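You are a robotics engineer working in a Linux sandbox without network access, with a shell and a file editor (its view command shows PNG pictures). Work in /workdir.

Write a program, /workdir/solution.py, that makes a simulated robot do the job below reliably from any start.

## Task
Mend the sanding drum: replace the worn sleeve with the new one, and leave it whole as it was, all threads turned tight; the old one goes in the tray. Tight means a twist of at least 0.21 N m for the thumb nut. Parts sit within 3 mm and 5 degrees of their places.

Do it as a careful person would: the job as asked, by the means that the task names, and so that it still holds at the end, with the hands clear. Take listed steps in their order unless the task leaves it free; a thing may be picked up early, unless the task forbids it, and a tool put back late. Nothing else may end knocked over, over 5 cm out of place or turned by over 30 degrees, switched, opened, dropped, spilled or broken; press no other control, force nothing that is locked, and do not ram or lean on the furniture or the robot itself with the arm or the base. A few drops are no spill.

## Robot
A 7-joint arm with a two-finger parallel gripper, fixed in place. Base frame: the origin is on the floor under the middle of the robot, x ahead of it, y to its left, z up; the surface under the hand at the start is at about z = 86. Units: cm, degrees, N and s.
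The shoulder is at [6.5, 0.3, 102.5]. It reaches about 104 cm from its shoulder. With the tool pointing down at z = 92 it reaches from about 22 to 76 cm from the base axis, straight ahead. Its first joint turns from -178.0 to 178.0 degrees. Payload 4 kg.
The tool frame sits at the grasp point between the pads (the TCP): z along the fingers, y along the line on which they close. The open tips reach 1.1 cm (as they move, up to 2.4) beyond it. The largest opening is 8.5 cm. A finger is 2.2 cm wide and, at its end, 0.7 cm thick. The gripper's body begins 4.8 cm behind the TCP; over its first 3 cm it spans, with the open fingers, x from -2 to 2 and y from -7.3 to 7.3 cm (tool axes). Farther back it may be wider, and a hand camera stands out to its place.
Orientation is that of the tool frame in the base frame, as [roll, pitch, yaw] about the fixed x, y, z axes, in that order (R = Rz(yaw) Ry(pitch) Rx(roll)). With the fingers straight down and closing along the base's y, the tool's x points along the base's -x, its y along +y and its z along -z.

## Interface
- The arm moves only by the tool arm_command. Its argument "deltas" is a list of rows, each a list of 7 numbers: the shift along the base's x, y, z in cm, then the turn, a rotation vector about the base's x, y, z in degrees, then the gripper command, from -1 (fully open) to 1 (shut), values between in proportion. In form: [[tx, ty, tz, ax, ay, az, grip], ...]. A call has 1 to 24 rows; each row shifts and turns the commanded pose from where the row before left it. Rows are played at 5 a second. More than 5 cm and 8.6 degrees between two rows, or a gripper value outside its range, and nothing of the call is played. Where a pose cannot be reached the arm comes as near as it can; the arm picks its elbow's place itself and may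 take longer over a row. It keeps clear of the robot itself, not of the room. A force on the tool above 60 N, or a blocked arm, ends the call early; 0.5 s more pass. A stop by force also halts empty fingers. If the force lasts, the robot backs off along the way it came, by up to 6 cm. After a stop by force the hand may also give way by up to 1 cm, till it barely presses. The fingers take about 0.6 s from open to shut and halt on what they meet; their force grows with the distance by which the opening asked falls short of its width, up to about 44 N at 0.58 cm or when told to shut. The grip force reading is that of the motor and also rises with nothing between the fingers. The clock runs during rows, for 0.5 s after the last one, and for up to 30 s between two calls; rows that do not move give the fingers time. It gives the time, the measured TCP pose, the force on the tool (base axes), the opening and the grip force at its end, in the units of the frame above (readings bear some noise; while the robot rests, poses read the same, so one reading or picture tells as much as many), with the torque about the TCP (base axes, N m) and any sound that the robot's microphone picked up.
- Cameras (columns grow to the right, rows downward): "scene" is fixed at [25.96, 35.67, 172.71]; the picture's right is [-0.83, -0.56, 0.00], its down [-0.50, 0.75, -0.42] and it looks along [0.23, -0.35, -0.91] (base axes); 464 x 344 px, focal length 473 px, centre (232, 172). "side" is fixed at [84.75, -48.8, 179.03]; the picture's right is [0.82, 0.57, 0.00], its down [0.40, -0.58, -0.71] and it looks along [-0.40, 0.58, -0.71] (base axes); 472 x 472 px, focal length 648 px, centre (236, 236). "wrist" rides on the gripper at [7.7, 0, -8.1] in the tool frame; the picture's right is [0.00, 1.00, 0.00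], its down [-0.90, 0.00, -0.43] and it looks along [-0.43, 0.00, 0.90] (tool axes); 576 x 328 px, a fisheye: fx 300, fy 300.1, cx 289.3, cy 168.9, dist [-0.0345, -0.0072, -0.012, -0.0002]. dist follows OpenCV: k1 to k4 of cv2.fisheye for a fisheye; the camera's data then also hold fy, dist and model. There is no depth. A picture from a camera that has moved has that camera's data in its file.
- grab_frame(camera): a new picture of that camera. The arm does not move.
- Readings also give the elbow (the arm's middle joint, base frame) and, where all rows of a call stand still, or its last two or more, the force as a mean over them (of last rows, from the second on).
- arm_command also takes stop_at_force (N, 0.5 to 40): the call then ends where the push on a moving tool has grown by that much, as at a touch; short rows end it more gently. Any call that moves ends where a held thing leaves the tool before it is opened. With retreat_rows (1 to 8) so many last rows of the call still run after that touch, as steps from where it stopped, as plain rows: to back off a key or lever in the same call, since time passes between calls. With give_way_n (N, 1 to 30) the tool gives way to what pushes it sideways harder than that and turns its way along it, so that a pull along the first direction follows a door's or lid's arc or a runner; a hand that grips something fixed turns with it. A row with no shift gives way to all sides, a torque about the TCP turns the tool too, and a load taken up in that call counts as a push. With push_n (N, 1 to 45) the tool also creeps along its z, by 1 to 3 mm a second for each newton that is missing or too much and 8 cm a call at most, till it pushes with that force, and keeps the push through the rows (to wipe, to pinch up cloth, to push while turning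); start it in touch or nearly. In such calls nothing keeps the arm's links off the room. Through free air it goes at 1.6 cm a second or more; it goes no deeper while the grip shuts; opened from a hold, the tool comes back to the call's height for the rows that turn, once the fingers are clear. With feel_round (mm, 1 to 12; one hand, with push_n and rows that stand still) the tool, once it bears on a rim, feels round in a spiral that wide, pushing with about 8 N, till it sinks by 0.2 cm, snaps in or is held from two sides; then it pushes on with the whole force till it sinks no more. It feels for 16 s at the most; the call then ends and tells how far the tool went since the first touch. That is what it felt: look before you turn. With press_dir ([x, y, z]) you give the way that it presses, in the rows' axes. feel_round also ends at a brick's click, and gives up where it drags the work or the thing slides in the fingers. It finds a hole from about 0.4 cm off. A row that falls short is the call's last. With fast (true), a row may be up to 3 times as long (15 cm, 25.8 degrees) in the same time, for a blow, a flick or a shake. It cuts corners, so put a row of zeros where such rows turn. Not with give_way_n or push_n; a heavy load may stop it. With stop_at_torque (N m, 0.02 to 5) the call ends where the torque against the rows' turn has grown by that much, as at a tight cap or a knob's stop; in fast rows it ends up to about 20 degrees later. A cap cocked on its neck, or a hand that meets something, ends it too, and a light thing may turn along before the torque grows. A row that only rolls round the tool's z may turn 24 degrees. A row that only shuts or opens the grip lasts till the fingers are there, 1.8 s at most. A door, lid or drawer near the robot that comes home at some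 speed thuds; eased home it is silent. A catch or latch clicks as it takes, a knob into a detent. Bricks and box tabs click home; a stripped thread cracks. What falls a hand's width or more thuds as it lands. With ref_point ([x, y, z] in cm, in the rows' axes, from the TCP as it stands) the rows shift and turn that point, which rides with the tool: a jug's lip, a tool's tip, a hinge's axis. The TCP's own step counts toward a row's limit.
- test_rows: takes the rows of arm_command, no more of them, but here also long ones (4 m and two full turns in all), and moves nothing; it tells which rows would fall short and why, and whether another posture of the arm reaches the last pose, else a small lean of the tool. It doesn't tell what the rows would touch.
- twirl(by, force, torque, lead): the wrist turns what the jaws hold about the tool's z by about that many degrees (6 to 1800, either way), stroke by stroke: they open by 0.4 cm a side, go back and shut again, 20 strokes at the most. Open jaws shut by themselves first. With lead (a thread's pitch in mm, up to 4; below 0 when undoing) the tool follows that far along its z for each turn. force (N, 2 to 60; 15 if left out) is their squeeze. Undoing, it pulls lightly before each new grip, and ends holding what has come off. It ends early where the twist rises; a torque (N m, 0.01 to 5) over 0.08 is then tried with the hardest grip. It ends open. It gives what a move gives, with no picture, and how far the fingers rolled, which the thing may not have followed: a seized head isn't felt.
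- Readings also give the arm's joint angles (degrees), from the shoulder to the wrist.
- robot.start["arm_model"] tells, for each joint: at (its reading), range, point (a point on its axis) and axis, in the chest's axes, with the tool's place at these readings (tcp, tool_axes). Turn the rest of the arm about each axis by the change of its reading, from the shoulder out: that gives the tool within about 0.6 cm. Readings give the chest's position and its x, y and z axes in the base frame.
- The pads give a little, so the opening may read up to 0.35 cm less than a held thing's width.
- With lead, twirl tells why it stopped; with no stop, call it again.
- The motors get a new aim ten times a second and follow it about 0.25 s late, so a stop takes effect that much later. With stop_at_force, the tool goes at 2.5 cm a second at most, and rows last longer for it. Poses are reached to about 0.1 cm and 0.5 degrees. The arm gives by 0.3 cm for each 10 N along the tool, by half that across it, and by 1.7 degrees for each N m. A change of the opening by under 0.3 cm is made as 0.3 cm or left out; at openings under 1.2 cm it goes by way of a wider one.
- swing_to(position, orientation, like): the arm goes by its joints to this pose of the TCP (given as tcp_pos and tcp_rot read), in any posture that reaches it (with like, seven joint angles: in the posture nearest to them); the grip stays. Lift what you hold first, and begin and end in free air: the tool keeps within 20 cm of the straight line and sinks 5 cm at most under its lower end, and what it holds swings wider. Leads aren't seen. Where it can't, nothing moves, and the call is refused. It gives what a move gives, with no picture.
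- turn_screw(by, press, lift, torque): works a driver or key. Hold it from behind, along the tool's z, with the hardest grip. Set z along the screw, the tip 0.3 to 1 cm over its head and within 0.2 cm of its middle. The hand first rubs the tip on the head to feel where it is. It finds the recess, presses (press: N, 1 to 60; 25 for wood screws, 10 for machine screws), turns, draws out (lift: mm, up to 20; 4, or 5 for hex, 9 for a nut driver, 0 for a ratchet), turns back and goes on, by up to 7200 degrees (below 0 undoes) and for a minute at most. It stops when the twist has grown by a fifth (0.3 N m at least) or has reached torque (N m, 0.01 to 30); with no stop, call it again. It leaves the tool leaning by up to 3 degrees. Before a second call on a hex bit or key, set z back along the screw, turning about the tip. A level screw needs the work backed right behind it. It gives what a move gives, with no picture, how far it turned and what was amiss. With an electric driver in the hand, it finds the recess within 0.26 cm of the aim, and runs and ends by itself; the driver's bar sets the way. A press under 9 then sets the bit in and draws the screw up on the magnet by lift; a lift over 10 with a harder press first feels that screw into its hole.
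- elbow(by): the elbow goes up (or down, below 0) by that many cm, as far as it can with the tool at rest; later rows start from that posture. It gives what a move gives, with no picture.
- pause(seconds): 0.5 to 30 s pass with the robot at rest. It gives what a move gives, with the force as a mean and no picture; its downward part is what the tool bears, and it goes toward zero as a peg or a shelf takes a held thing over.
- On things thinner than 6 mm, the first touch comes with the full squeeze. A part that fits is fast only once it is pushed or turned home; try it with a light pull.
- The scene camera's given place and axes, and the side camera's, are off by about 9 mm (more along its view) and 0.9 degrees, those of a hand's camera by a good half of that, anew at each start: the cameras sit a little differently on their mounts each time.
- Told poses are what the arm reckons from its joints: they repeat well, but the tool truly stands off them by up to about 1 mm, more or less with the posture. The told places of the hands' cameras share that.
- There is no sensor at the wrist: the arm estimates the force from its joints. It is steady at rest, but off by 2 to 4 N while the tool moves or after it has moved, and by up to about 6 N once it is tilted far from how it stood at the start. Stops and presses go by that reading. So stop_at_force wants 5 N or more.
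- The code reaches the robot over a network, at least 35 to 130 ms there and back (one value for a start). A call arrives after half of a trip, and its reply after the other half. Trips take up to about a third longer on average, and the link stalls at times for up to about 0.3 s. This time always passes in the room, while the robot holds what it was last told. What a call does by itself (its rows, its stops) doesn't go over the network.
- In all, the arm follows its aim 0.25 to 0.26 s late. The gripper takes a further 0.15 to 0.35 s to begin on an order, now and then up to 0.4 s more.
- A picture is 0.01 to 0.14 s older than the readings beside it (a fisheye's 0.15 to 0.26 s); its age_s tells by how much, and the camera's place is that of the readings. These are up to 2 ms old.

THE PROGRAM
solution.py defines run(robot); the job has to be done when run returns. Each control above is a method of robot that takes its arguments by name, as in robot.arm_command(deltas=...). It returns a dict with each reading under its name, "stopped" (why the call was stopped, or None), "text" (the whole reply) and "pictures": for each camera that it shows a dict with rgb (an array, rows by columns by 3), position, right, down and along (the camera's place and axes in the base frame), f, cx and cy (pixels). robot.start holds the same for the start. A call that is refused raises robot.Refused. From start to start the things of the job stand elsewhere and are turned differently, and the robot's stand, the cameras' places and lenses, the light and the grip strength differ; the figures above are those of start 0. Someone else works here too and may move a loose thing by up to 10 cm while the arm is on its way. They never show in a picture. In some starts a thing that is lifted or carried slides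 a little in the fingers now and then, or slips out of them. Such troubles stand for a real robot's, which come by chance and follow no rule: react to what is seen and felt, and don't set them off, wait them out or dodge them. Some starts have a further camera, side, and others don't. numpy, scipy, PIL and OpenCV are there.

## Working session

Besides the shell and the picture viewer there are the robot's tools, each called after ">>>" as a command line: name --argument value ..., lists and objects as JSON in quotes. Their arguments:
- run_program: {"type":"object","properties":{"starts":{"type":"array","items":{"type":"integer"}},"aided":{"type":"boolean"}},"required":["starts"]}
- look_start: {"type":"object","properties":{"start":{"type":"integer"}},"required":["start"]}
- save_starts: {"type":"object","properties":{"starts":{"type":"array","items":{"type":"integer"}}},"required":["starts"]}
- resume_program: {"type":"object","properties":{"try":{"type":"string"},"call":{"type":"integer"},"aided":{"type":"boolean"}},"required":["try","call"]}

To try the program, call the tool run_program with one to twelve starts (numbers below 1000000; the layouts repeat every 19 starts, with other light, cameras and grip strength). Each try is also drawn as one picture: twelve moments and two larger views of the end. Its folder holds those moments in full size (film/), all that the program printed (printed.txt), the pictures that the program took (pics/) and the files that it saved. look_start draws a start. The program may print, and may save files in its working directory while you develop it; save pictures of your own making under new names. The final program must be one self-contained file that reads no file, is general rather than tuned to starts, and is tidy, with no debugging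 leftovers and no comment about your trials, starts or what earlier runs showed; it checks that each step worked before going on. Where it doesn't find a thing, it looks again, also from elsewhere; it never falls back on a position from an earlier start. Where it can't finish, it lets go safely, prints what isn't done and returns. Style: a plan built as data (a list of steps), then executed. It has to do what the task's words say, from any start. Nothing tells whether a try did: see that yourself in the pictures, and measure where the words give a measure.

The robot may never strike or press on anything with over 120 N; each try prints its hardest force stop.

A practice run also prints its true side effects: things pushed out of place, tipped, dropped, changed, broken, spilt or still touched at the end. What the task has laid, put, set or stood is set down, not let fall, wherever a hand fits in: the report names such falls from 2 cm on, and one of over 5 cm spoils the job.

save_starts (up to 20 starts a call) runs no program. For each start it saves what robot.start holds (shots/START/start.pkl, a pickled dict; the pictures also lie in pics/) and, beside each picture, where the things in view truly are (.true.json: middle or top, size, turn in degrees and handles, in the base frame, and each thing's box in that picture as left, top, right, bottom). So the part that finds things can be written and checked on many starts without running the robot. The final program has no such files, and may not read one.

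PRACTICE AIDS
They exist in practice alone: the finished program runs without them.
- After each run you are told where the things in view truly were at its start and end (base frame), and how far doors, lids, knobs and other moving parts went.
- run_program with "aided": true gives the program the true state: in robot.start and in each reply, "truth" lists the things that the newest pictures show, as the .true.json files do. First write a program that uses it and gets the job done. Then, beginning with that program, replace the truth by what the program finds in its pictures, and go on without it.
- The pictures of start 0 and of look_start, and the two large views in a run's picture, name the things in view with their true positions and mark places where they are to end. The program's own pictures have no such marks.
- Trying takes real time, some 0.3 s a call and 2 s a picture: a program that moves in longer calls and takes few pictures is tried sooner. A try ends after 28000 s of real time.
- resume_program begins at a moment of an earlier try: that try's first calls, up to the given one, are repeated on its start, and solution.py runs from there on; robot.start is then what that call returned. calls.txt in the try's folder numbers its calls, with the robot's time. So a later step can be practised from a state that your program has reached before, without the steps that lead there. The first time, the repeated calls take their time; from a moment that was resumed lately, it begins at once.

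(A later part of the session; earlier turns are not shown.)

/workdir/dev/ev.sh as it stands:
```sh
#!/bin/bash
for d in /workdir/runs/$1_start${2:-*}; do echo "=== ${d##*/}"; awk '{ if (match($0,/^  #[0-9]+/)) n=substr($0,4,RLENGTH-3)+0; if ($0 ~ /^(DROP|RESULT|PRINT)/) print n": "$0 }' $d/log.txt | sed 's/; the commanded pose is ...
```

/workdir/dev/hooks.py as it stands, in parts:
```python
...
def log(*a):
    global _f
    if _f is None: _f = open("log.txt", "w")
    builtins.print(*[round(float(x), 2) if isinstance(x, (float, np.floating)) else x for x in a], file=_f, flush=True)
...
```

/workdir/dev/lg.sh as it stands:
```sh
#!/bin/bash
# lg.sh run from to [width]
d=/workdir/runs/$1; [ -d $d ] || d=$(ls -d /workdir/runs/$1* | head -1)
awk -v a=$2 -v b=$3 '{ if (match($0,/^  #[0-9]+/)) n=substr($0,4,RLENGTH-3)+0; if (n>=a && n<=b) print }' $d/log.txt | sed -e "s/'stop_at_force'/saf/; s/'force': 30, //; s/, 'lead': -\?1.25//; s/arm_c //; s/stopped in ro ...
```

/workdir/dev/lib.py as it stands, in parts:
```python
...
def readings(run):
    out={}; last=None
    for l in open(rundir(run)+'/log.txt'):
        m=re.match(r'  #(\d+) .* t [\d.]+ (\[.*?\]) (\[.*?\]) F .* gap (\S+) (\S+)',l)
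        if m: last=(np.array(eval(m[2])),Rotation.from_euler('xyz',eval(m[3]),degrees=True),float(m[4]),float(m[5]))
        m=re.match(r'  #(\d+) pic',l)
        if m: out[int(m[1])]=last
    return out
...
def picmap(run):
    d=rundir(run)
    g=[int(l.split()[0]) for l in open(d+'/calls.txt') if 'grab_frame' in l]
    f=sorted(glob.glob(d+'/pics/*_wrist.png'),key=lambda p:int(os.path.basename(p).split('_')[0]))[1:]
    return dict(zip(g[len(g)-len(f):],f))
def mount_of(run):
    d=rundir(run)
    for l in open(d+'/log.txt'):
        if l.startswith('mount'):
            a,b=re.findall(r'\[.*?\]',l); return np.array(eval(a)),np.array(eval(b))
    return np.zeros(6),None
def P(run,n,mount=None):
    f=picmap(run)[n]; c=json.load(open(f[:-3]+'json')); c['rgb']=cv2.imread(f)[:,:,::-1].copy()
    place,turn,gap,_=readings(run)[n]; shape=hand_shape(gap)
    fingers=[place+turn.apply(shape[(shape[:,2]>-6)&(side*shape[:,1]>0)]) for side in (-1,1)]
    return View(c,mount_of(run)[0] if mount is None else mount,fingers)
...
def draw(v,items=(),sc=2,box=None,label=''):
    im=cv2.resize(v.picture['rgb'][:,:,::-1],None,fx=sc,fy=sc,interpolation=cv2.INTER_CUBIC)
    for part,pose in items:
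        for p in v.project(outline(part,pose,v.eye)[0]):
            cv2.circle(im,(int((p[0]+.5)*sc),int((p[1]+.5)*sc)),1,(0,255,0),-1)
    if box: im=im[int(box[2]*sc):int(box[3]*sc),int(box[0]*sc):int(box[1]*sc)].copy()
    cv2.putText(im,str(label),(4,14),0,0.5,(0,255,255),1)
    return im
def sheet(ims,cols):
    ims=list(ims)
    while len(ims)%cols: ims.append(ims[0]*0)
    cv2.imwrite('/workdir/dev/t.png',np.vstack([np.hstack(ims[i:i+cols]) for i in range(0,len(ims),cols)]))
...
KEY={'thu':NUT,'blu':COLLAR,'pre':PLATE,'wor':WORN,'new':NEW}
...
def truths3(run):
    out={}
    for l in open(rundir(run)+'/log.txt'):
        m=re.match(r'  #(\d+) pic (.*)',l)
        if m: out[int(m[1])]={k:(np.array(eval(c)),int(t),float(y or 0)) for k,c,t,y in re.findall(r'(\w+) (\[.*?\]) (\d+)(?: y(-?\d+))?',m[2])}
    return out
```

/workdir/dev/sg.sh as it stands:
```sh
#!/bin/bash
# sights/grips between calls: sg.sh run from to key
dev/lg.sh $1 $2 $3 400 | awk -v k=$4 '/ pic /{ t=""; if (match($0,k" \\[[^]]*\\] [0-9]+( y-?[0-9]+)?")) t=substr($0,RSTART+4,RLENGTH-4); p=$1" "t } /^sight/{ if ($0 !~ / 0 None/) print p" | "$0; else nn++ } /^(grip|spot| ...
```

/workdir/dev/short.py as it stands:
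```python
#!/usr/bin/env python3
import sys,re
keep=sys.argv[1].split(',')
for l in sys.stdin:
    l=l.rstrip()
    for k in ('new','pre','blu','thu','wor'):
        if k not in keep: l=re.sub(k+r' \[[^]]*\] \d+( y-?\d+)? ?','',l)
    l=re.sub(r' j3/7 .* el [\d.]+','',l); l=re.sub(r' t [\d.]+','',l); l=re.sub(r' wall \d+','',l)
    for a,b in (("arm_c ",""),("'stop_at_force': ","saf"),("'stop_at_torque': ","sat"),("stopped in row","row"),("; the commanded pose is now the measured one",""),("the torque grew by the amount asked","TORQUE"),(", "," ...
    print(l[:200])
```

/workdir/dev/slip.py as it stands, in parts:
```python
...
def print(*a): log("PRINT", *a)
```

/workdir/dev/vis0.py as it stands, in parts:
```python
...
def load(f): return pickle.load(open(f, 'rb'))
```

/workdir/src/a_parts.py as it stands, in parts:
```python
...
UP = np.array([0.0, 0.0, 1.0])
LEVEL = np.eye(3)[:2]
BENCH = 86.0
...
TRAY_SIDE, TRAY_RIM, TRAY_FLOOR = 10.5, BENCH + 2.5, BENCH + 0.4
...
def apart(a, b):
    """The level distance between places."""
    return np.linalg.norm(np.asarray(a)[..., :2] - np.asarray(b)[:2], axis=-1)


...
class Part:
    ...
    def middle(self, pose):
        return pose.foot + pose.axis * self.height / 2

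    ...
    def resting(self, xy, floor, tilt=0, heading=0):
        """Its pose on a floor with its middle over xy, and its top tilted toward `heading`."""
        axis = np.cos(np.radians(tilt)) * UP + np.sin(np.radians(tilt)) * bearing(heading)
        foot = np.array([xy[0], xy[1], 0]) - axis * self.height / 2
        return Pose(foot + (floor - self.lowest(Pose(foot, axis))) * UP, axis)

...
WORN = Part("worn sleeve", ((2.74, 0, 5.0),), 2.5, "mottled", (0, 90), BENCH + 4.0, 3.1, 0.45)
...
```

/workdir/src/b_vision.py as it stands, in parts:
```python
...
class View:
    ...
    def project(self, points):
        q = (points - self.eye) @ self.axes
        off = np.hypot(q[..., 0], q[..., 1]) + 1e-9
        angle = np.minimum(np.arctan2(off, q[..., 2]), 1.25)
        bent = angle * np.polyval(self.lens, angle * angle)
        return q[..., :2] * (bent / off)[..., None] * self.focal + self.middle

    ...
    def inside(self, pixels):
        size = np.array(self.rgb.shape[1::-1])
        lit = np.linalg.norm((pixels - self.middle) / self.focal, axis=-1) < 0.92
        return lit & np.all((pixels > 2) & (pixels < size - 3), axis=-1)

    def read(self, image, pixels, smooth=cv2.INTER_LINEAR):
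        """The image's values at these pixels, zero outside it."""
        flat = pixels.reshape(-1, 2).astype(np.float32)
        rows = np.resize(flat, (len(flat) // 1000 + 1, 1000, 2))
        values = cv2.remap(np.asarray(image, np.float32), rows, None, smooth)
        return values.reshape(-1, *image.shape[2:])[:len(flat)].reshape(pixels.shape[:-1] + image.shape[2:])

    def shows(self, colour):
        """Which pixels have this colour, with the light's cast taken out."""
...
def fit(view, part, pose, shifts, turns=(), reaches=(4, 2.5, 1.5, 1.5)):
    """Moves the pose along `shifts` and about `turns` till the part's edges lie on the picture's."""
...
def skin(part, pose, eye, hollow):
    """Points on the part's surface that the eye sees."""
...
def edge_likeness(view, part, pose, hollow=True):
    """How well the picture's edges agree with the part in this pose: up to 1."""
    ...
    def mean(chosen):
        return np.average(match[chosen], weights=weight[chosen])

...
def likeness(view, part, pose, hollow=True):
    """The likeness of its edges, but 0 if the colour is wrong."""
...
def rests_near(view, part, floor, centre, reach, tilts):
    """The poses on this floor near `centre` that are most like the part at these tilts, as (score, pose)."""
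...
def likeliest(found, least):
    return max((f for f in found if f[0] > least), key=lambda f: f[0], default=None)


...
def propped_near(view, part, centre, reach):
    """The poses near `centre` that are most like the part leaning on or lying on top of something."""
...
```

>>> run_program --starts '[27,43,44,45,47,48,49,50,51,52]' --aided true

```text
start 27: the program ran to its end; ended at 844 s after 296 calls; force stops 0; side effects: drum collar on the floor; picture: runs/027_start27/film.png
truly, at the start (base frame, cm): new sleeve middle [72.9, 23.9, 88.5], turned 24.0 degrees; pressure plate middle [67.4, 13.0, 95.6], turned -90.0 degrees; blue collar middle [67.4, 13.0, 96.8], turned -90.0 degrees; thumb nut middle [67.4, 13.0, 98.3], turned -90.0 degrees; worn sleeve middle [67.4, 13.0, 92.5], turned -90.0 degrees; drum scrap top [61.6, 28.7, 86.4], turned -79.0 degrees; vice screw bar middle [45.9, -10.0, 90.6], turned to 0.0 degrees (shut 0.0, open 200.0); vice jaw middle [53.4, -10.0, 93.0], slid to 0.0 (shut 0.0, open 8.0)
truly, at the end (base frame, cm): new sleeve middle [72.9, 23.9, 88.5], turned 24.0 degrees; pressure plate middle [67.4, 13.0, 95.6], turned -90.0 degrees; blue collar middle [24.4, -5.4, 1.0], turned -26.0 degrees; thumb nut middle [69.4, 1.9, 86.9], turned 61.0 degrees; worn sleeve middle [67.4, 13.0, 92.5], turned -90.0 degrees; drum scrap top [61.6, 28.7, 86.4], turned -79.0 degrees; vice jaw middle [53.4, -10.0, 93.0], slid to 0.0 (shut 0.0, open 8.0); vice screw bar middle [45.9, -10.0, 90.6], turned to 0.0 degrees (shut 0.0, open 200.0); open wax tin middle [85.0, 5.0, 87.1], turned -90.0 degrees; tray middle [61.6, 28.7, 87.2], turned -79.0 degrees; finishing sponge middle [88.0, -18.0, 87.6]; pencil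 middle [80.5, 28.0, 86.4], turned -85.0 degrees; sander switch middle [99.5, 10.0, 91.5], turned to -10.0 degrees (shut -10.0, open 10.0)
truly, parts that move: vice screw bar turns from 0 (shut) to 200 (open) degrees: 0 at the start, 0 to 0 on the way, 0 at the end; vice jaw slides from 0 (shut) to 80 (open) mm: 0 at the start, 0 to 0 on the way, 0 at the end; sander switch turns from -10 (shut) to 10 (open) degrees: -10 at the start, -10 to -10 on the way, -10 at the end; sanding disc turns from 0 (shut) to 360 (open) degrees: 0 at the start, 0 to 0 on the way, 0 at the end

start 43: the program ran to its end; ended at 943 s after 450 calls; force stops 0; side effects: none; picture: runs/027_start43/film.png
truly, at the start (base frame, cm): new sleeve middle [72.7, 21.1, 88.5], turned 167.0 degrees; pressure plate middle [67.4, 3.0, 95.6], turned -90.0 degrees; blue collar middle [67.4, 3.0, 96.8], turned -90.0 degrees; thumb nut middle [67.4, 3.0, 98.3], turned -90.0 degrees; worn sleeve middle [67.4, 3.0, 92.5], turned -90.0 degrees; drum scrap top [60.4, 14.9, 86.4], turned -97.0 degrees; vice jaw middle [53.4, -20.0, 93.0], slid to 0.0 (shut 0.0, open 8.0); vice screw bar middle [45.9, -20.0, 90.6], turned to 0.0 degrees (shut 0.0, open 200.0); tray middle [60.4, 14.9, 87.2], turned -97.0 degrees
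truly, at the end (base frame, cm): new sleeve middle [67.4, 3.0, 92.5], turned -179.0 degrees; pressure plate middle [67.4, 3.0, 95.6], turned -20.0 degrees; blue collar middle [67.4, 3.1, 96.8], turned -120.0 degrees; thumb nut middle [67.4, 3.0, 98.3], turned 122.0 degrees; worn sleeve middle [60.5, 14.9, 88.9], turned -135.0 degrees; drum scrap top [60.4, 14.9, 86.4], turned -97.0 degrees; tray middle [60.4, 14.9, 87.2], turned -97.0 degrees; vice jaw middle [53.4, -20.0, 93.0], slid to 0.0 (shut 0.0, open 8.0); open wax tin middle [85.0, -5.0, 87.1], turned -90.0 degrees; pencil middle [80.5, 18.0, 86.4], turned -85.0 degrees; vice screw bar middle [45.9, -20.0, 90.6], turned to 0.0 degrees (shut 0.0, open 200.0); sander switch middle [99.5, 0.0, 91.5], turned to -10.0 degrees (shut -10.0, open 10.0); sanding disc middle [102.5, 14.0, 99.0], turned to 0.0 degrees (shut 0.0, open 360.0)
truly, parts that move: vice jaw slides from 0 (shut) to 80 (open) mm: 0 at the start, 0 to 0 on the way, 0 at the end; vice screw bar turns from 0 (shut) to 200 (open) degrees: 0 at the start, 0 to 0 on the way, 0 at the end; sanding disc turns from 0 (shut) to 360 (open) degrees: 0 at the start, 0 to 0 on the way, 0 at the end; sander switch turns from -10 (shut) to 10 (open) degrees: -10 at the start, -10 to -10 on the way, -10 at the end

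start 44: the program ran to its end; ended at 1395 s after 626 calls; force stops 0; side effects: none; picture: runs/027_start44/film.png
truly, at the start (base frame, cm): new sleeve middle [71.8, 17.2, 88.5], turned 67.0 degrees; pressure plate middle [67.4, -2.0, 95.6], turned -90.0 degrees; blue collar middle [67.4, -2.0, 96.8], turned -90.0 degrees; thumb nut middle [67.4, -2.0, 98.3], turned -90.0 degrees; worn sleeve middle [67.4, -2.0, 92.5], turned -90.0 degrees; drum scrap top [59.2, 12.5, 86.4], turned -90.0 degrees; vice screw bar middle [45.9, -25.0, 90.6], turned to 0.0 degrees (shut 0.0, open 200.0); vice jaw middle [53.4, -25.0, 93.0], slid to 0.0 (shut 0.0, open 8.0)
truly, at the end (base frame, cm): new sleeve middle [67.4, -2.0, 92.5], turned 50.0 degrees; pressure plate middle [67.5, -2.0, 95.6], turned -92.0 degrees; blue collar middle [67.4, -2.0, 96.8], turned -70.0 degrees; thumb nut middle [67.4, -2.0, 98.3], turned 57.0 degrees; worn sleeve middle [59.3, 12.6, 88.9], turned -90.0 degrees; drum scrap top [59.2, 12.5, 86.4], turned -90.0 degrees; tray middle [59.2, 12.5, 87.2], turned -90.0 degrees; vice jaw middle [53.4, -25.0, 93.0], slid to 0.0 (shut 0.0, open 8.0); open wax tin middle [85.0, -10.0, 87.1], turned -90.0 degrees; pencil middle [80.5, 13.0, 86.4], turned -85.0 degrees; vice screw bar middle [45.9, -25.0, 90.6], turned to 0.0 degrees (shut 0.0, open 200.0); sander switch middle [99.5, -5.0, 91.5], turned to -10.0 degrees (shut -10.0, open 10.0); sanding disc middle [102.6, 9.0, 99.0], turned to 0.0 degrees (shut 0.0, open 360.0)
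truly, parts that move: vice screw bar turns from 0 (shut) to 200 (open) degrees: 0 at the start, 0 to 0 on the way, 0 at the end; vice jaw slides from 0 (shut) to 80 (open) mm: 0 at the start, 0 to 0 on the way, 0 at the end; sanding disc turns from 0 (shut) to 360 (open) degrees: 0 at the start, 0 to 0 on the way, 0 at the end; sander switch turns from -10 (shut) to 10 (open) degrees: -10 at the start, -10 to -10 on the way, -10 at the end

start 45: the program ran to its end; ended at 1583 s after 361 calls; force stops 0; side effects: none; picture: runs/027_start45/film.png
truly, at the start (base frame, cm): new sleeve middle [62.7, 20.8, 88.5], turned 180.0 degrees; pressure plate middle [57.4, 8.0, 95.6], turned -90.0 degrees; blue collar middle [57.4, 8.0, 96.8], turned -90.0 degrees; thumb nut middle [57.4, 8.0, 98.3], turned -90.0 degrees; worn sleeve middle [57.4, 8.0, 92.5], turned -90.0 degrees; drum scrap top [50.9, 22.8, 86.4], turned -75.0 degrees; vice jaw middle [43.4, -15.0, 93.0], slid to 0.0 (shut 0.0, open 8.0); vice screw bar middle [35.9, -15.0, 90.6], turned to 0.0 degrees (shut 0.0, open 200.0); tray middle [50.9, 22.8, 87.2], turned -75.0 degrees
truly, at the end (base frame, cm): new sleeve middle [62.7, 20.8, 88.5], turned 180.0 degrees; pressure plate middle [57.4, 8.0, 95.6], turned -90.0 degrees; blue collar middle [57.4, 8.0, 96.8], turned -90.0 degrees; thumb nut middle [74.2, -68.0, 1.8], turned 103.0 degrees; worn sleeve middle [57.4, 8.0, 92.5], turned -90.0 degrees; drum scrap top [51.2, 21.9, 86.4], turned -74.0 degrees; tray middle [51.2, 21.9, 87.2], turned -74.0 degrees; open wax tin middle [75.0, 0.0, 87.1], turned -90.0 degrees; pencil middle [70.5, 23.0, 86.4], turned -85.0 degrees; vice jaw middle [43.4, -15.0, 93.0], slid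 to 0.0 (shut 0.0, open 8.0); vice screw bar middle [35.9, -15.0, 90.6], turned to 0.0 degrees (shut 0.0, open 200.0); sander switch middle [89.5, 5.0, 91.5], turned to -10.0 degrees (shut -10.0, open 10.0); sanding disc middle [92.6, 19.0, 99.0], turned to 0.0 degrees (shut 0.0, open 360.0); pine offcut middle [72.0, 40.0, 87.0], turned -80.0 degrees; finishing sponge middle [78.0, -23.0, 87.6]; wooden mallet middle [86.0, -8.0, 89.0], turned 2.0 degrees
truly, parts that move: vice jaw slides from 0 (shut) to 80 (open) mm: 0 at the start, 0 to 0 on the way, 0 at the end; vice screw bar turns from 0 (shut) to 200 (open) degrees: 0 at the start, 0 to 0 on the way, 0 at the end; sanding disc turns from 0 (shut) to 360 (open) degrees: 0 at the start, 0 to 0 on the way, 0 at the end; sander switch turns from -10 (shut) to 10 (open) degrees: -10 at the start, -10 to -10 on the way, -10 at the end

start 47: the program ran to its end; ended at 943 s after 442 calls; force stops 0; side effects: none; picture: runs/027_start47/film.png
truly, at the start (base frame, cm): new sleeve middle [58.9, 13.2, 88.5], turned 64.0 degrees; pressure plate middle [52.4, 3.0, 95.6], turned -90.0 degrees; blue collar middle [52.4, 3.0, 96.8], turned -90.0 degrees; thumb nut middle [52.4, 3.0, 98.3], turned -90.0 degrees; worn sleeve middle [52.4, 3.0, 92.5], turned -90.0 degrees; drum scrap top [47.4, 12.7, 86.4], turned -95.0 degrees; tray middle [47.4, 12.7, 87.2], turned -95.0 degrees; pencil middle [65.5, 18.0, 86.4], turned -85.0 degrees; pine offcut middle [67.0, 35.0, 87.0], turned -80.0 degrees
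truly, at the end (base frame, cm): new sleeve middle [52.4, 2.9, 92.5], turned -7.0 degrees; pressure plate middle [52.4, 3.0, 95.6], turned -91.0 degrees; blue collar middle [52.4, 3.0, 96.8], turned -61.0 degrees; thumb nut middle [52.4, 3.0, 98.3], turned -71.0 degrees; worn sleeve middle [47.5, 12.6, 88.9], turned 167.0 degrees; drum scrap top [47.3, 12.8, 86.4], turned -94.0 degrees; tray middle [47.3, 12.8, 87.2], turned -94.0 degrees; vice jaw middle [38.4, -20.0, 93.0], slid to 0.0 (shut 0.0, open 8.0); open wax tin middle [70.0, -5.0, 87.1], turned -90.0 degrees; pencil middle [65.5, 18.0, 86.4], turned -85.0 degrees; vice screw bar middle [30.9, -20.0, 90.6], turned to 0.0 degrees (shut 0.0, open 200.0); sander switch middle [84.5, 0.0, 91.5], turned to -10.0 degrees (shut -10.0, open 10.0); sanding disc middle [87.6, 14.0, 99.0], turned to 0.0 degrees (shut 0.0, open 360.0)
truly, parts that move: sanding disc turns from 0 (shut) to 360 (open) degrees: 0 at the start, 0 to 0 on the way, 0 at the end; vice jaw slides from 0 (shut) to 80 (open) mm: 0 at the start, 0 to 0 on the way, 0 at the end; vice screw bar turns from 0 (shut) to 200 (open) degrees: 0 at the start, 0 to 0 on the way, 0 at the end; sander switch turns from -10 (shut) to 10 (open) degrees: -10 at the start, -10 to -10 on the way, -10 at the end

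start 48: the program ran to its end; ended at 870 s after 394 calls; force stops 0; side effects: none; picture: runs/027_start48/film.png
truly, at the start (base frame, cm): new sleeve middle [59.3, 21.9, 88.5], turned -95.0 degrees; pressure plate middle [52.4, 8.0, 95.6], turned -90.0 degrees; blue collar middle [52.4, 8.0, 96.8], turned -90.0 degrees; thumb nut middle [52.4, 8.0, 98.3], turned -90.0 degrees; worn sleeve middle [52.4, 8.0, 92.5], turned -90.0 degrees; drum scrap top [46.6, 26.0, 86.4], turned -114.0 degrees; vice jaw middle [38.4, -15.0, 93.0], slid to 0.0 (shut 0.0, open 8.0); vice screw bar middle [30.9, -15.0, 90.6], turned to 0.0 degrees (shut 0.0, open 200.0)
truly, at the end (base frame, cm): new sleeve middle [52.3, 8.0, 92.5], turned -138.0 degrees; pressure plate middle [52.4, 8.0, 95.6], turned -103.0 degrees; blue collar middle [52.4, 8.0, 96.8], turned 122.0 degrees; thumb nut middle [52.4, 8.0, 98.3], turned 133.0 degrees; worn sleeve middle [47.0, 25.8, 88.9], turned -67.0 degrees; drum scrap top [46.6, 26.0, 86.4], turned -114.0 degrees; vice jaw middle [38.4, -15.0, 93.0], slid to 0.0 (shut 0.0, open 8.0); tray middle [46.6, 26.0, 87.2], turned -114.0 degrees; open wax tin middle [70.0, 0.0, 87.1], turned -90.0 degrees; pencil middle [65.5, 23.0, 86.4], turned -85.0 degrees; vice screw bar middle [30.9, -15.0, 90.6], turned to 0.0 degrees (shut 0.0, open 200.0); sander switch middle [84.5, 5.0, 91.5], turned to -10.0 degrees (shut -10.0, open 10.0); sanding disc middle [87.6, 19.0, 99.0], turned to 0.0 degrees (shut 0.0, open 360.0)
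truly, parts that move: vice jaw slides from 0 (shut) to 80 (open) mm: 0 at the start, 0 to 0 on the way, 0 at the end; vice screw bar turns from 0 (shut) to 200 (open) degrees: 0 at the start, 0 to 0 on the way, 0 at the end; sanding disc turns from 0 (shut) to 360 (open) degrees: 0 at the start, 0 to 0 on the way, 0 at the end; sander switch turns from -10 (shut) to 10 (open) degrees: -10 at the start, -10 to -10 on the way, -10 at the end

start 49: the program ran to its end; ended at 824 s after 390 calls; force stops 0; side effects: drum worn was dropped, not set down; picture: runs/027_start49/film.png
truly, at the start (base frame, cm): new sleeve middle [67.6, 14.7, 88.5], turned 17.0 degrees; pressure plate middle [57.4, 13.0, 95.6], turned -90.0 degrees; blue collar middle [57.4, 13.0, 96.8], turned -90.0 degrees; thumb nut middle [57.4, 13.0, 98.3], turned -90.0 degrees; worn sleeve middle [57.4, 13.0, 92.5], turned -90.0 degrees; drum scrap top [56.0, 28.4, 86.4], turned -83.0 degrees; vice jaw middle [43.4, -10.0, 93.0], slid to 0.0 (shut 0.0, open 8.0); vice screw bar middle [35.9, -10.0, 90.6], turned to 0.0 degrees (shut 0.0, open 200.0); tray middle [56.0, 28.4, 87.2], turned -83.0 degrees
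truly, at the end (base frame, cm): new sleeve middle [57.4, 13.0, 92.5], turned 65.0 degrees; pressure plate middle [57.4, 13.1, 95.6], turned -54.0 degrees; blue collar middle [57.4, 13.1, 96.8], turned 165.0 degrees; thumb nut middle [57.4, 13.0, 98.3], turned -140.0 degrees; worn sleeve middle [56.9, 29.7, 88.9], turned -14.0 degrees; drum scrap top [56.0, 28.4, 86.4], turned -83.0 degrees; tray middle [56.0, 28.4, 87.2], turned -83.0 degrees; vice jaw middle [43.4, -10.0, 93.0], slid to 0.0 (shut 0.0, open 8.0); open wax tin middle [75.0, 5.0, 87.1], turned -90.0 degrees; pencil middle [70.5, 28.0, 86.4], turned -85.0 degrees; vice screw bar middle [35.9, -10.0, 90.6], turned to 0.0 degrees (shut 0.0, open 200.0); sander switch middle [89.5, 10.0, 91.5], turned to -10.0 degrees (shut -10.0, open 10.0); sanding disc middle [92.5, 24.0, 99.0], turned to 0.0 degrees (shut 0.0, open 360.0)
truly, parts that move: vice jaw slides from 0 (shut) to 80 (open) mm: 0 at the start, 0 to 0 on the way, 0 at the end; vice screw bar turns from 0 (shut) to 200 (open) degrees: 0 at the start, 0 to 0 on the way, 0 at the end; sander switch turns from -10 (shut) to 10 (open) degrees: -10 at the start, -10 to -10 on the way, -10 at the end; sanding disc turns from 0 (shut) to 360 (open) degrees: 0 at the start, 0 to 0 on the way, 0 at the end

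start 50: the program ran to its end; ended at 856 s after 336 calls; force stops 0; side effects: sander disc was changed; drum worn was dropped, not set down; picture: runs/027_start50/film.png
truly, at the start (base frame, cm): new sleeve middle [51.0, 28.4, 88.5], turned 92.0 degrees; pressure plate middle [52.4, 3.0, 95.6], turned -90.0 degrees; blue collar middle [52.4, 3.0, 96.8], turned -90.0 degrees; thumb nut middle [52.4, 3.0, 98.3], turned -90.0 degrees; worn sleeve middle [52.4, 3.0, 92.5], turned -90.0 degrees; drum scrap top [45.1, 17.1, 86.4], turned -82.0 degrees; tray middle [45.1, 17.1, 87.2], turned -82.0 degrees; vice jaw middle [38.4, -20.0, 93.0], slid to 0.0 (shut 0.0, open 8.0); vice screw bar middle [30.9, -20.0, 90.6], turned to 0.0 degrees (shut 0.0, open 200.0); pencil middle [65.5, 18.0, 86.4], turned -85.0 degrees
truly, at the end (base frame, cm): new sleeve middle [51.0, 28.4, 88.5], turned 92.0 degrees; pressure plate middle [58.5, 14.3, 86.6], turned -108.0 degrees; blue collar middle [57.0, -16.6, 86.5], turned -67.0 degrees; thumb nut middle [55.2, -8.3, 86.9], turned 66.0 degrees; worn sleeve middle [11.5, 19.3, 7.3], turned -38.0 degrees; drum scrap top [47.0, 16.9, 86.4], turned -92.0 degrees; sanding disc middle [87.6, 14.0, 99.0], turned to 11.0 degrees (shut 0.0, open 360.0); sander switch middle [84.5, 0.0, 91.5], turned to -10.0 degrees (shut -10.0, open 10.0); wooden mallet middle [81.0, -13.0, 89.0], turned 2.0 degrees; open wax tin middle [70.0, -5.0, 87.1], turned -90.0 degrees; pencil middle [65.5, 18.0, 86.4], turned -85.0 degrees; glue brush middle [107.0, -12.0, 86.7], turned -82.0 degrees; dowel pin middle [77.0, 35.6, 89.4], turned -90.0 degrees; steel dish middle [90.0, -27.0, 87.8], turned -90.0 degrees; dowel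 pin middle [78.2, 37.7, 89.4], turned -90.0 degrees; dowel tin middle [77.0, 37.0, 88.0], turned -90.0 degrees
truly, parts that move: vice jaw slides from 0 (shut) to 80 (open) mm: 0 at the start, 0 to 0 on the way, 0 at the end; vice screw bar turns from 0 (shut) to 200 (open) degrees: 0 at the start, 0 to 0 on the way, 0 at the end; sanding disc turns from 0 (shut) to 360 (open) degrees: 0 at the start, -25.5 to 11 on the way, 11 at the end; sander switch turns from -10 (shut) to 10 (open) degrees: -10 at the start, -10 to -10 on the way, -10 at the end

start 51: the program ran to its end; ended at 877 s after 403 calls; force stops 0; side effects: none; picture: runs/027_start51/film.png
truly, at the start (base frame, cm): new sleeve middle [64.9, 38.2, 88.5], turned -168.0 degrees; pressure plate middle [62.4, 13.0, 95.6], turned -90.0 degrees; blue collar middle [62.4, 13.0, 96.8], turned -90.0 degrees; thumb nut middle [62.4, 13.0, 98.3], turned -90.0 degrees; worn sleeve middle [62.4, 13.0, 92.5], turned -90.0 degrees; drum scrap top [57.7, 26.5, 86.4], turned -93.0 degrees; vice screw bar middle [40.9, -10.0, 90.6], turned to 0.0 degrees (shut 0.0, open 200.0); vice jaw middle [48.4, -10.0, 93.0], slid to 0.0 (shut 0.0, open 8.0); tray middle [57.7, 26.5, 87.2], turned -93.0 degrees
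truly, at the end (base frame, cm): new sleeve middle [62.3, 13.0, 92.5], turned 108.0 degrees; pressure plate middle [62.4, 13.0, 95.6], turned 35.0 degrees; blue collar middle [62.4, 13.0, 96.8], turned 78.0 degrees; thumb nut middle [62.4, 13.0, 98.3], turned 124.0 degrees; worn sleeve middle [57.8, 26.7, 88.9], turned -15.0 degrees; drum scrap top [57.8, 26.5, 86.4], turned -93.0 degrees; tray middle [57.8, 26.5, 87.2], turned -93.0 degrees; vice jaw middle [48.4, -10.0, 93.0], slid to 0.0 (shut 0.0, open 8.0); open wax tin middle [80.0, 5.0, 87.1], turned -90.0 degrees; pencil middle [75.5, 28.0, 86.4], turned -85.0 degrees; vice screw bar middle [40.9, -10.0, 90.6], turned to 0.0 degrees (shut 0.0, open 200.0); sander switch middle [94.5, 10.0, 91.5], turned to -10.0 degrees (shut -10.0, open 10.0); sanding disc middle [97.6, 24.0, 99.0], turned to 0.0 degrees (shut 0.0, open 360.0)
truly, parts that move: vice screw bar turns from 0 (shut) to 200 (open) degrees: 0 at the start, 0 to 0 on the way, 0 at the end; vice jaw slides from 0 (shut) to 80 (open) mm: 0 at the start, 0 to 0 on the way, 0 at the end; sander switch turns from -10 (shut) to 10 (open) degrees: -10 at the start, -10 to -10 on the way, -10 at the end; sanding disc turns from 0 (shut) to 360 (open) degrees: 0 at the start, 0 to 0 on the way, 0 at the end

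start 52: the program ran to its end; ended at 817 s after 391 calls; force stops 0; side effects: none; picture: runs/027_start52/film.png
truly, at the start (base frame, cm): new sleeve middle [68.9, 8.5, 88.5], turned -140.0 degrees; pressure plate middle [62.4, -2.0, 95.6], turned -90.0 degrees; blue collar middle [62.4, -2.0, 96.8], turned -90.0 degrees; thumb nut middle [62.4, -2.0, 98.3], turned -90.0 degrees; worn sleeve middle [62.4, -2.0, 92.5], turned -90.0 degrees; drum scrap top [56.5, 10.0, 86.4], turned -75.0 degrees; vice screw bar middle [40.9, -25.0, 90.6], turned to 0.0 degrees (shut 0.0, open 200.0); vice jaw middle [48.4, -25.0, 93.0], slid to 0.0 (shut 0.0, open 8.0)
truly, at the end (base frame, cm): new sleeve middle [62.3, -2.0, 92.5], turned -150.0 degrees; pressure plate middle [62.4, -2.0, 95.6], turned -105.0 degrees; blue collar middle [62.4, -2.0, 96.8], turned -102.0 degrees; thumb nut middle [62.4, -2.0, 98.3], turned 66.0 degrees; worn sleeve middle [56.4, 9.8, 88.9], turned -79.0 degrees; drum scrap top [56.4, 10.1, 86.4], turned -75.0 degrees; tray middle [56.4, 10.1, 87.2], turned -75.0 degrees; vice jaw middle [48.4, -25.0, 93.0], slid to 0.0 (shut 0.0, open 8.0); open wax tin middle [80.0, -10.0, 87.1], turned -90.0 degrees; pencil middle [75.5, 13.0, 86.4], turned -85.0 degrees; vice screw bar middle [40.9, -25.0, 90.6], turned to 0.0 degrees (shut 0.0, open 200.0); sander switch middle [94.5, -5.0, 91.5], turned to -10.0 degrees (shut -10.0, open 10.0); sanding disc middle [97.6, 9.0, 99.0], turned to 0.0 degrees (shut 0.0, open 360.0)
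truly, parts that move: vice screw bar turns from 0 (shut) to 200 (open) degrees: 0 at the start, 0 to 0 on the way, 0 at the end; vice jaw slides from 0 (shut) to 80 (open) mm: 0 at the start, 0 to 0 on the way, 0 at the end; sanding disc turns from 0 (shut) to 360 (open) degrees: 0 at the start, 0 to 0 on the way, 0 at the end; sander switch turns from -10 (shut) to 10 (open) degrees: -10 at the start, -10 to -10 on the way, -10 at the end
```

```bash
cd /workdir && for s in 27 44 45 49 50; do dev/ev.sh 027 $s 11 | cut -c1-115; done; grep -c "^DROP [^t]\|^DROP thumb" runs/027_*/log.txt | sed 's/.*start//; s/.log.txt//' | tr '\n' ' '
```

```text
=== 027_start27
117: DROP blue collar [-6.5   1.16 19.26]
163: take off the blue collar: the blue collar is not to be seen within reach
185: take off the blue collar: the fingers did not close on the blue collar
2 232: take off the blue collar: the blue collar is not to be seen within reach
295: take off the blue collar: the fingers did not close on the blue collar
296: Not done: take off the blue collar; take off the pressure plate; put the worn sleeve in the tray; put on the n
=== 027_start44
161: DROP tray-fake [ 5.   -0.05  0.  ]
168: put the worn sleeve in the tray: the worn sleeve did not come to rest
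222: DROP pressure plate [-7.9  -9.21 13.61]
314: start the thumb nut on its thread: the thumb nut has turned in the fingers
319: DROP thumb nut [  1.14 -10.63  12.29]
384: start the thumb nut on its thread: (stopped in row 24: the held thing left the tool)
626: The drum is mended.
=== 027_start45
90: DROP thumb nut [-0.59 -6.48 19.26]
154: take off the thumb nut: the thumb nut is not to be seen within reach
191: take off the thumb nut: the fingers did not close on the thumb nut
3 255: take off the thumb nut: the thumb nut is not to be seen within reach
361: Not done: take off the thumb nut; take off the blue collar; take off the pressure plate; put the worn sleeve i
=== 027_start49
174: DROP tray-fake [0.36 4.99 0.  ]
181: put the worn sleeve in the tray: the worn sleeve did not come to rest
192: DROP worn sleeve [-1.42 15.7  13.55]
223: DROP new sleeve [10.13  1.68 10.06]
390: The drum is mended.
=== 027_start50
172: DROP tray-fake [3.16 3.88 0.  ]
177: DROP worn sleeve [-4.   17.73 17.55]
271: put the worn sleeve in the tray: something is in the way
272: put the worn sleeve in the tray: (it fell short)
305: put the worn sleeve in the tray: something is in the way
306: put the worn sleeve in the tray: (it fell short)
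335: put the worn sleeve in the tray: something is in the way
336: Not done: put the worn sleeve in the tray; put on the new sleeve; put back the pressure plate; put back the bl
27:1 43:3 44:2 45:1 47:2 48:2 49:2 50:1 51:1 52:1 
```

```bash
cd /workdir && dev/lg.sh 027_start49 192 215 140 | dev/short.py wor | grep -E "sight|grip|PRINT|in tray|^>|pic" | cut -c1-110 | head -24; echo; dev/sg.sh 027_start50 178 336 wor | cut -c1-120 | head -14; dev/lg.sh 027_start50 269 272 200 | cut -c1-150 | grep -v pic; python3 - <<'E'
import glob,re
for d in sorted(glob.glob('/workdir/runs/0[12]*/log.txt')):
    L=open(d).read().split('\n'); ok=any('mended' in l for l in L)
    ax=[eval(re.findall(r'\[.*?\]',l)[1]) for l in L if l.startswith('mount')]
    for i,l in enumerate(L):
        if l.startswith('  #') and 'left the tool' in l:
            p=eval(re.search(r't [\d.]+ (\[.*?\])',l)[1]); nx=[x for x in L[i:i+6] if x.startswith('PRINT')]
            print(d.split('/')[3][:3]+d.split('/')[3][9:].rjust(5),(nx[0][6:36] if nx else ''),[round(p[0]-ax[0][0]),round(p[1]-ax[0][1]),round(p[2]-86)],'ok' if ok else 'FAIL',end=' | ')
E
```

```text
PRINT put the worn sleeve in the tray: the arm did not arrive (the held thing left the tool)
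> put_in_tray worn sleeve
 #195 pic wor [55.0,27.3,88.9] 0
> locate worn sleeve
 #199 pic wor [55.0,27.3,88.9] 0
sight worn sleeve 22 0.87 (array([54.87,27.34,88.9 ]),0,0)
 #202 pic wor [55.0,27.3,88.9] 0
sight worn sleeve 1.5 0.84 (array([54.91,27.45,88.9 ]),0,0)
> pick_up worn sleeve 
grip [54.91 27.45 91.53] 149.31 0 0.0
 #205 pic wor [56.9,29.7,88.9] 0
 #208 pic wor [56.9,29.7,88.9] 0
in tray 0.88
> put_on new sleeve
> locate new sleeve
 #211 pic wor [56.9,29.7,88.9] 0
sight new sleeve 1.5 0.78 (array([67.55,14.86,88.5 ]),0,0)
> pick_up new sleeve 
grip [67.55 14.86 91.13] 103.57 0 0.0

#185 [44.0, 19.1, 89.1] 90 y-83 | 22 0.5 ([43.84, 19.46, 88.9 ]), 0, 0)
#188 [44.0, 19.1, 89.1] 90 y-83 | 1.5 0.51 ([44.14, 18.85, 88.74]), 96, 97)
grip [44.21 18.3 89.94] -83.41 -25 84.28
in tray None
#202 [11.5, 19.3, 7.3] 90 y-38 | 22 0.59 ([53.71, 0.02, 88.9 ]), 0, 0)
#208 [11.5, 19.3, 7.3] 90 y-38 | 22 0.61 ([55.53, 0.6 , 88.5 ]), 0, 0)
#216 [11.5, 19.3, 7.3] 90 y-38 | 22 0.59 ([53.36, 4.19, 95.2 ]), 43, 169)
#224 [11.5, 19.3, 7.3] 90 y-38 | 22 0.6 ([52.21, 4.35, 96.25]), 28, 111)
#227 [11.5, 19.3, 7.3] 90 y-38 | 12 0.74 ([37.65, 7.09, 89.87]), 54, -180)
#236 [11.5, 19.3, 7.3] 90 y-38 | 22 0.44 ([58.23, 15.7 , 88.28]), 26, 135)
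#239 [11.5, 19.3, 7.3] 90 y-38 | 12 0.49 ([57.83, 4.33, 89.56]), 53, 75)
#252 [11.5, 19.3, 7.3] 90 y-38 | 22 0.49 ([76.5 , 36.95, 88.5 ]), 0, 0)
#265 [11.5, 19.3, 7.3] 90 y-38 | 22 0.45 ([84.28, 3.31, 89.84]), 58, 89)
PRINT put the worn sleeve in the tray: something is in the way
  #269 {saf: 12} t 732.4 [83.73, 3.64, 99.55] [-178.6, -32.9, -28.1] F [-1.7, -1.4, 0.6] Tz -0.01 gap 7.14 0.0 j3/7 -12.1 -49.9 el 129.1 row 16: FORCE
  #270 {saf: 12} t 735.0 [84.03, 3.99, 99.31] [-176.6, -33.7, -29.0] F [-1.9, -0.6, 1.2] Tz 0.11 gap 7.26 0.4 j3/7 -11.8 -51.2 el 129.51 row 10: FORCE
  #271 {saf: 12} t 737.7 [84.22, 4.14, 99.18] [-175.2, -34.8, -29.5] F [-3.8, -1.5, 2.1] Tz 0.11 gap 7.03 3.9 j3/7 -11.3 -52.4 el 130.0 row 10: FORCE
PRINT put the worn sleeve in the tray: something is in the way
> put_in_tray worn sleeve wall 12648
  #272  t 739.5 [84.04, 4.73, 104.6] [-175.7, -34.0, -28.6] F [-6.9, 3.0, -3.4] Tz 0.14 gap 7.14 0.5 j3/7 -12.5 -46.9 el 130.3 
PRINT put the worn sleeve in the tray: the arm did not arrive (it fell short)
> put_in_tray worn sleeve wall 12651
013    1 take off the blue collar: the  [-2, 21, 7] ok | 015    0 start the thumb nut on its thr [13, 0, 15] FAIL | 015   10 start the thumb nut on its thr [1, -5, 19] FAIL | 016    1 recover: the arm did not arriv [8, -11, 7] FAIL | 016    3 recover: the arm did not arriv [-1, -7, 5] FAIL | 016    4 recover: the arm did not arriv [4, 28, 5] FAIL | 017   13 take off the blue collar: the  [5, -18, 16] FAIL | 017    4 take off the blue collar: the  [3, 25, 5] ok | 017    4 take off the blue collar: the  [5, 18, 19] ok | 017    4 put back the blue collar: the  [1, 29, 9] ok | 018   26 take off the pressure plate: t [7, -12, 7] ok | 018   27 put the worn sleeve in the tra [-28, -35, 28] FAIL | 018   30 take off the pressure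 plate: t [0, 0, 14] ok | 018   30 put back the pressure plate: t [6, -18, 12] ok | 018   30 put back the pressure plate: t [10, -13, 19] ok | 018   30 put back the pressure plate: t [9, -16, 12] ok | 019   22 put back the pressure plate: t [6, -16, 19] ok | 019   39 take off the blue collar: the  [3, 17, 11] ok | 019   39 take off the pressure plate: t [0, 0, 16] ok | 019   41 start the thumb nut on its thr [0, -10, 18] ok | 024 1026 put back the pressure plate: t [6, -16, 11] ok | 024 1026 put back the blue collar: the  [-1, -10, 13] ok | 026   27 put back the pressure plate: t [-6, -10, 12] FAIL | 027   44 start the thumb nut on its thr [0, -10, 7] ok | 
```

```bash
cd /workdir && dev/lg.sh 027_start50 188 202 260 | dev/short.py wor | grep -v "^sight" | cut -c1-150 | head -30
```

```text
 #188 pic wor [44.0,19.1,89.1] 90 y-83
> pick_up worn sleeve 
grip [44.21 18.3 89.94] -83.41 -25 84.28
 #189 [43.87,19.41,97.46] [9.9,-0.2,-2.9] F [-0.1,-0.8,0.8] Tz -0.08 gap 8.51 0.0
 #190 [43.85,19.4,105.26] [9.9,-0.2,-2.9] F [-0.4,0.0,-0.4] Tz -0.12 gap 8.51 0.0
 #191 [44.14,18.24,105.21] [9.8,24.7,-83.6] F [0.3,-1.7,-0.6] Tz -0.09 gap 8.51 0.0
 #192 {saf: 12} [44.11,18.19,95.9] [9.7,24.6,-83.5] F [0.6,-0.7,-0.6] Tz 0.02 gap 8.51 0.1
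 #193 {saf: 8} [44.12,18.17,89.81] [9.7,24.6,-83.6] F [-0.5,-0.9,0.2] Tz -0.02 gap 8.51 0.1
 #194 [44.12,18.17,89.85] [9.6,24.6,-83.6] F [-0.7,-0.6,1.4] Tz -0.06 gap 5.13 2.7
 #195 [44.15,18.24,89.86] [9.3,24.6,-83.7] F [-0.2,-1.1,3.0] Tz -0.03 gap 5.02 12.4
 #196 [44.13,18.23,91.19] [9.4,24.7,-83.6] F [0.4,-1.0,-0.8] Tz -0.21 gap 4.67 4.7
 #197 [44.16,18.2,105.12] [9.7,24.7,-83.6] F [-0.8,-0.6,-1.2] Tz -0.28 gap 4.67 4.6
 #198 [41.94,15.65,113.33] [9.7,-25.0,23.4] F [-0.5,-1.7,-1.4] Tz -0.14 gap 4.67 5.1
 #199 pic wor [41.5,16.3,112.3] 103 y10
in tray None
> locate worn sleeve
 #200 [41.94,15.65,113.32] [9.7,-25.0,23.3] F [-0.4,-1.8,-1.1] Tz -0.12 gap 7.14 0.0 heard: thud,thud
 #201 [40.62,19.54,107.33] [9.8,-25.3,29.2] F [0.0,-0.3,-0.7] Tz -0.08 gap 7.14 0.1
 #202 pic wor [11.5,19.3,7.3] 90 y-38
```

```bash
cd /workdir/dev && cat > t36.py <<'E'
from lib import *
r='027_start50'; ims=[]; T=truths3(r)
for n in (185,188):
    v=P(r,n); c=T[n]['wor'][0]
    f=rests_near(v,WORN,TRAY_FLOOR,c,1.5,(90,)); print([(round(s,2),round(edge_likeness(v,WORN,p),2)) for s,p in f])
    f=[(edge_likeness(v,WORN,p),h,p) for h in range(0,180,10) for p in [fit(v,WORN,WORN.resting(c,TRAY_FLOOR,90,h),LEVEL,[UP])]]
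    s,h,p=max(f,key=lambda f:f[0]); px=v.project(skin(WORN,p,v.eye,True)); print(n,round(s,2),h,likeness(v,WORN,p),v.read(v.shows('mottled'),px).mean())
    u=v.project(c); box=(u[0]-70,u[0]+70,u[1]-60,u[1]+60)
    ims.append(cv2.resize(draw(v,[(WORN,p)],sc=3,box=box,label=n),(420,360)))
    m=cv2.resize((v.shows('mottled')*255).astype(np.uint8)[int(box[2]):int(box[3]),int(box[0]):int(box[1])],(420,360)); ims.append(np.dstack([m]*3))
sheet(ims,4)
E
python3 t36.py
```

```text
[(np.float64(0.57), np.float64(0.61)), (np.float64(0.65), np.float64(0.69)), (np.float64(0.65), np.float64(0.69)), (np.float64(0.52), np.float64(0.56))]
185 0.73 10 0.7272561842954018 0.73828125
[(np.float64(-0.04), np.float64(0.5)), (np.float64(0.49), np.float64(0.53)), (np.float64(0.15), np.float64(0.19)), (np.float64(0.27), np.float64(0.31))]
188 0.8 10 0.8033489027985137 0.7586207
```

View /workdir/dev/t.png

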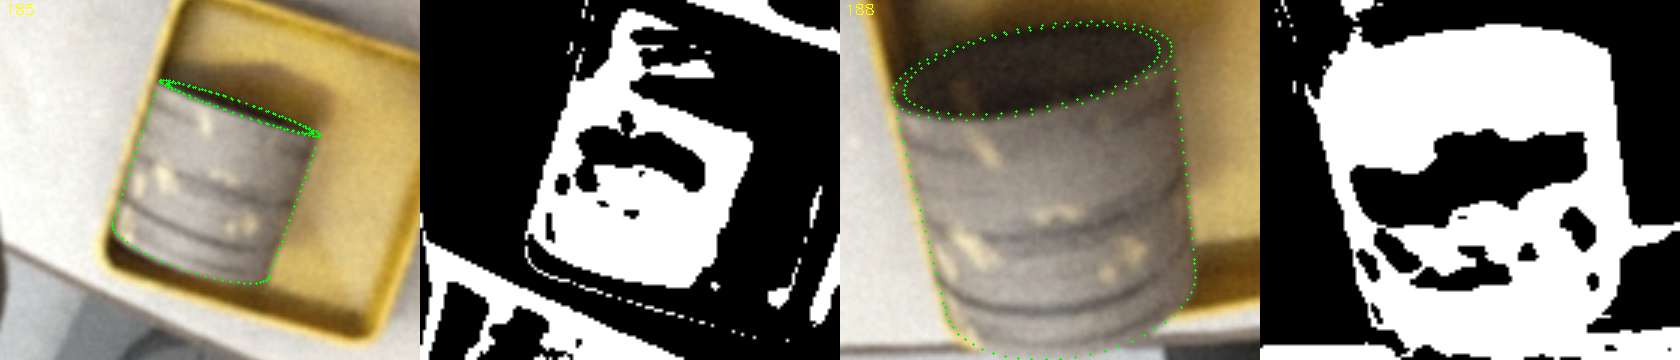

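```bash
cd /workdir/dev && cat > bench.py <<'E'
from lib import *
from multiprocessing import Pool
def cases():
    out=[]
    for d in sorted(glob.glob('/workdir/runs/01[789]_*')+glob.glob('/workdir/runs/02[4-9]_*')):
        run=d.split('/')[-1]
        try: T=truths3(run); R=readings(run); pm=picmap(run)
        except Exception: continue
        if mount_of(run)[1] is None: continue
        seen={}
        for n in pm:
            if n not in R or R[n][3]>2: continue
            for k,(c,t,y) in T.get(n,{}).items():
                if 20<t<165 and 86<c[2]<89.6:
                    v=None; near=R[n][0][2]<100 and apart(R[n][0],c)<4; far=R[n][0][2]>104 and apart(R[n][0],c)<16
                    key=(k,tuple(c.round()),near)
                    if (near or far) and key not in seen:
                        seen[key]=1; out.append((run,n,k,c,t,near))
    return out
def one(a):
    run,n,k,c,t,near=a; part=KEY[k]; v=P(run,n)
    if not v.inside(v.project(c)) or v.read(v.open,v.project(c)[None])[0]<.5: return None
    low=c[2]-part.middle(part.resting(c,0,t))[2]; floor=TRAY_FLOOR if 86.25<low<86.8 else BENCH
    t0=time.time(); xy=c+[.4,-.3,0] if near else c+[4,3,0]; reach=1.5 if near else 22
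    f=rests_near(v,part,floor,xy,reach,part.rests)
    if not likeliest(f,.72): f+=propped_near(v,part,xy,reach)
    s,p=max(f,key=lambda f:f[0]) if f else (0,None)
    ok=p is not None and apart(part.middle(p),c)<(.5 if near else 1.2) and min(abs(p.tilt-t),abs(180-p.tilt-t) if part.plain else 99)<15
    return round(float(s),2),bool(ok),time.time()-t0
if __name__=='__main__':
    if not os.path.exists('cases.pkl'): pickle.dump(cases(),open('cases.pkl','wb'))
    C=[c for c in pickle.load(open('cases.pkl','rb')) if len(sys.argv)<2 or c[2] in sys.argv[1:]]
    R=Pool(2).map(one,C)
    for k in KEY:
        for near in (True,False):
            r=[(c,x) for c,x in zip(C,R) if x and c[2]==k and c[5]==near]
            if r: print(k,'near' if near else 'far',len(r),'good',sum(x[1] and x[0]>.6 for c,x in r),'mean %.2f'%np.mean([x[0] for c,x in r]),'t %.1f'%np.mean([x[2] for c,x in r]),'bad:',[f"{c[0][:3]}_{c[0][9:]}:{c[1]}({c[4]}) {x[0]}{'' if x[1] else '!'}" for c,x in r if not(x[1] and x[0]>.6)][:7])
E
OMP_NUM_THREADS=1 python3 bench.py
```

```text
thu near 10 good 5 mean 0.66 t 2.4 bad: ['017_16:346(90) 0.66!', '017_8:98(90) 0.45', '018_25:94(90) 0.49!', '019_41:308(90) 0.59!', '027_44:481(90) 0.5!']
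thu far 5 good 2 mean 0.62 t 6.1 bad: ['017_16:349(90) 0.58!', '017_8:92(90) 0.68!', '018_25:88(90) 0.16!']
blu near 2 good 1 mean 0.61 t 1.3 bad: ['018_29:190(90) 0.57']
blu far 2 good 2 mean 0.61 t 3.6 bad: []
pre near 1 good 1 mean 0.78 t 1.9 bad: []
pre far 1 good 0 mean 0.81 t 7.0 bad: ['018_30:355(23) 0.81!']
wor near 7 good 5 mean 0.71 t 0.9 bad: ['026_21:175(90) 0.48', '027_50:188(90) 0.58']
wor far 7 good 1 mean 0.64 t 3.9 bad: ['018_21:181(90) 0.65!', '026_21:172(90) 0.49!', '026_27:195(90) 0.58!', '027_47:209(90) 0.68!', '027_50:180(90) 0.65!', '027_52:174(90) 0.73!']
```

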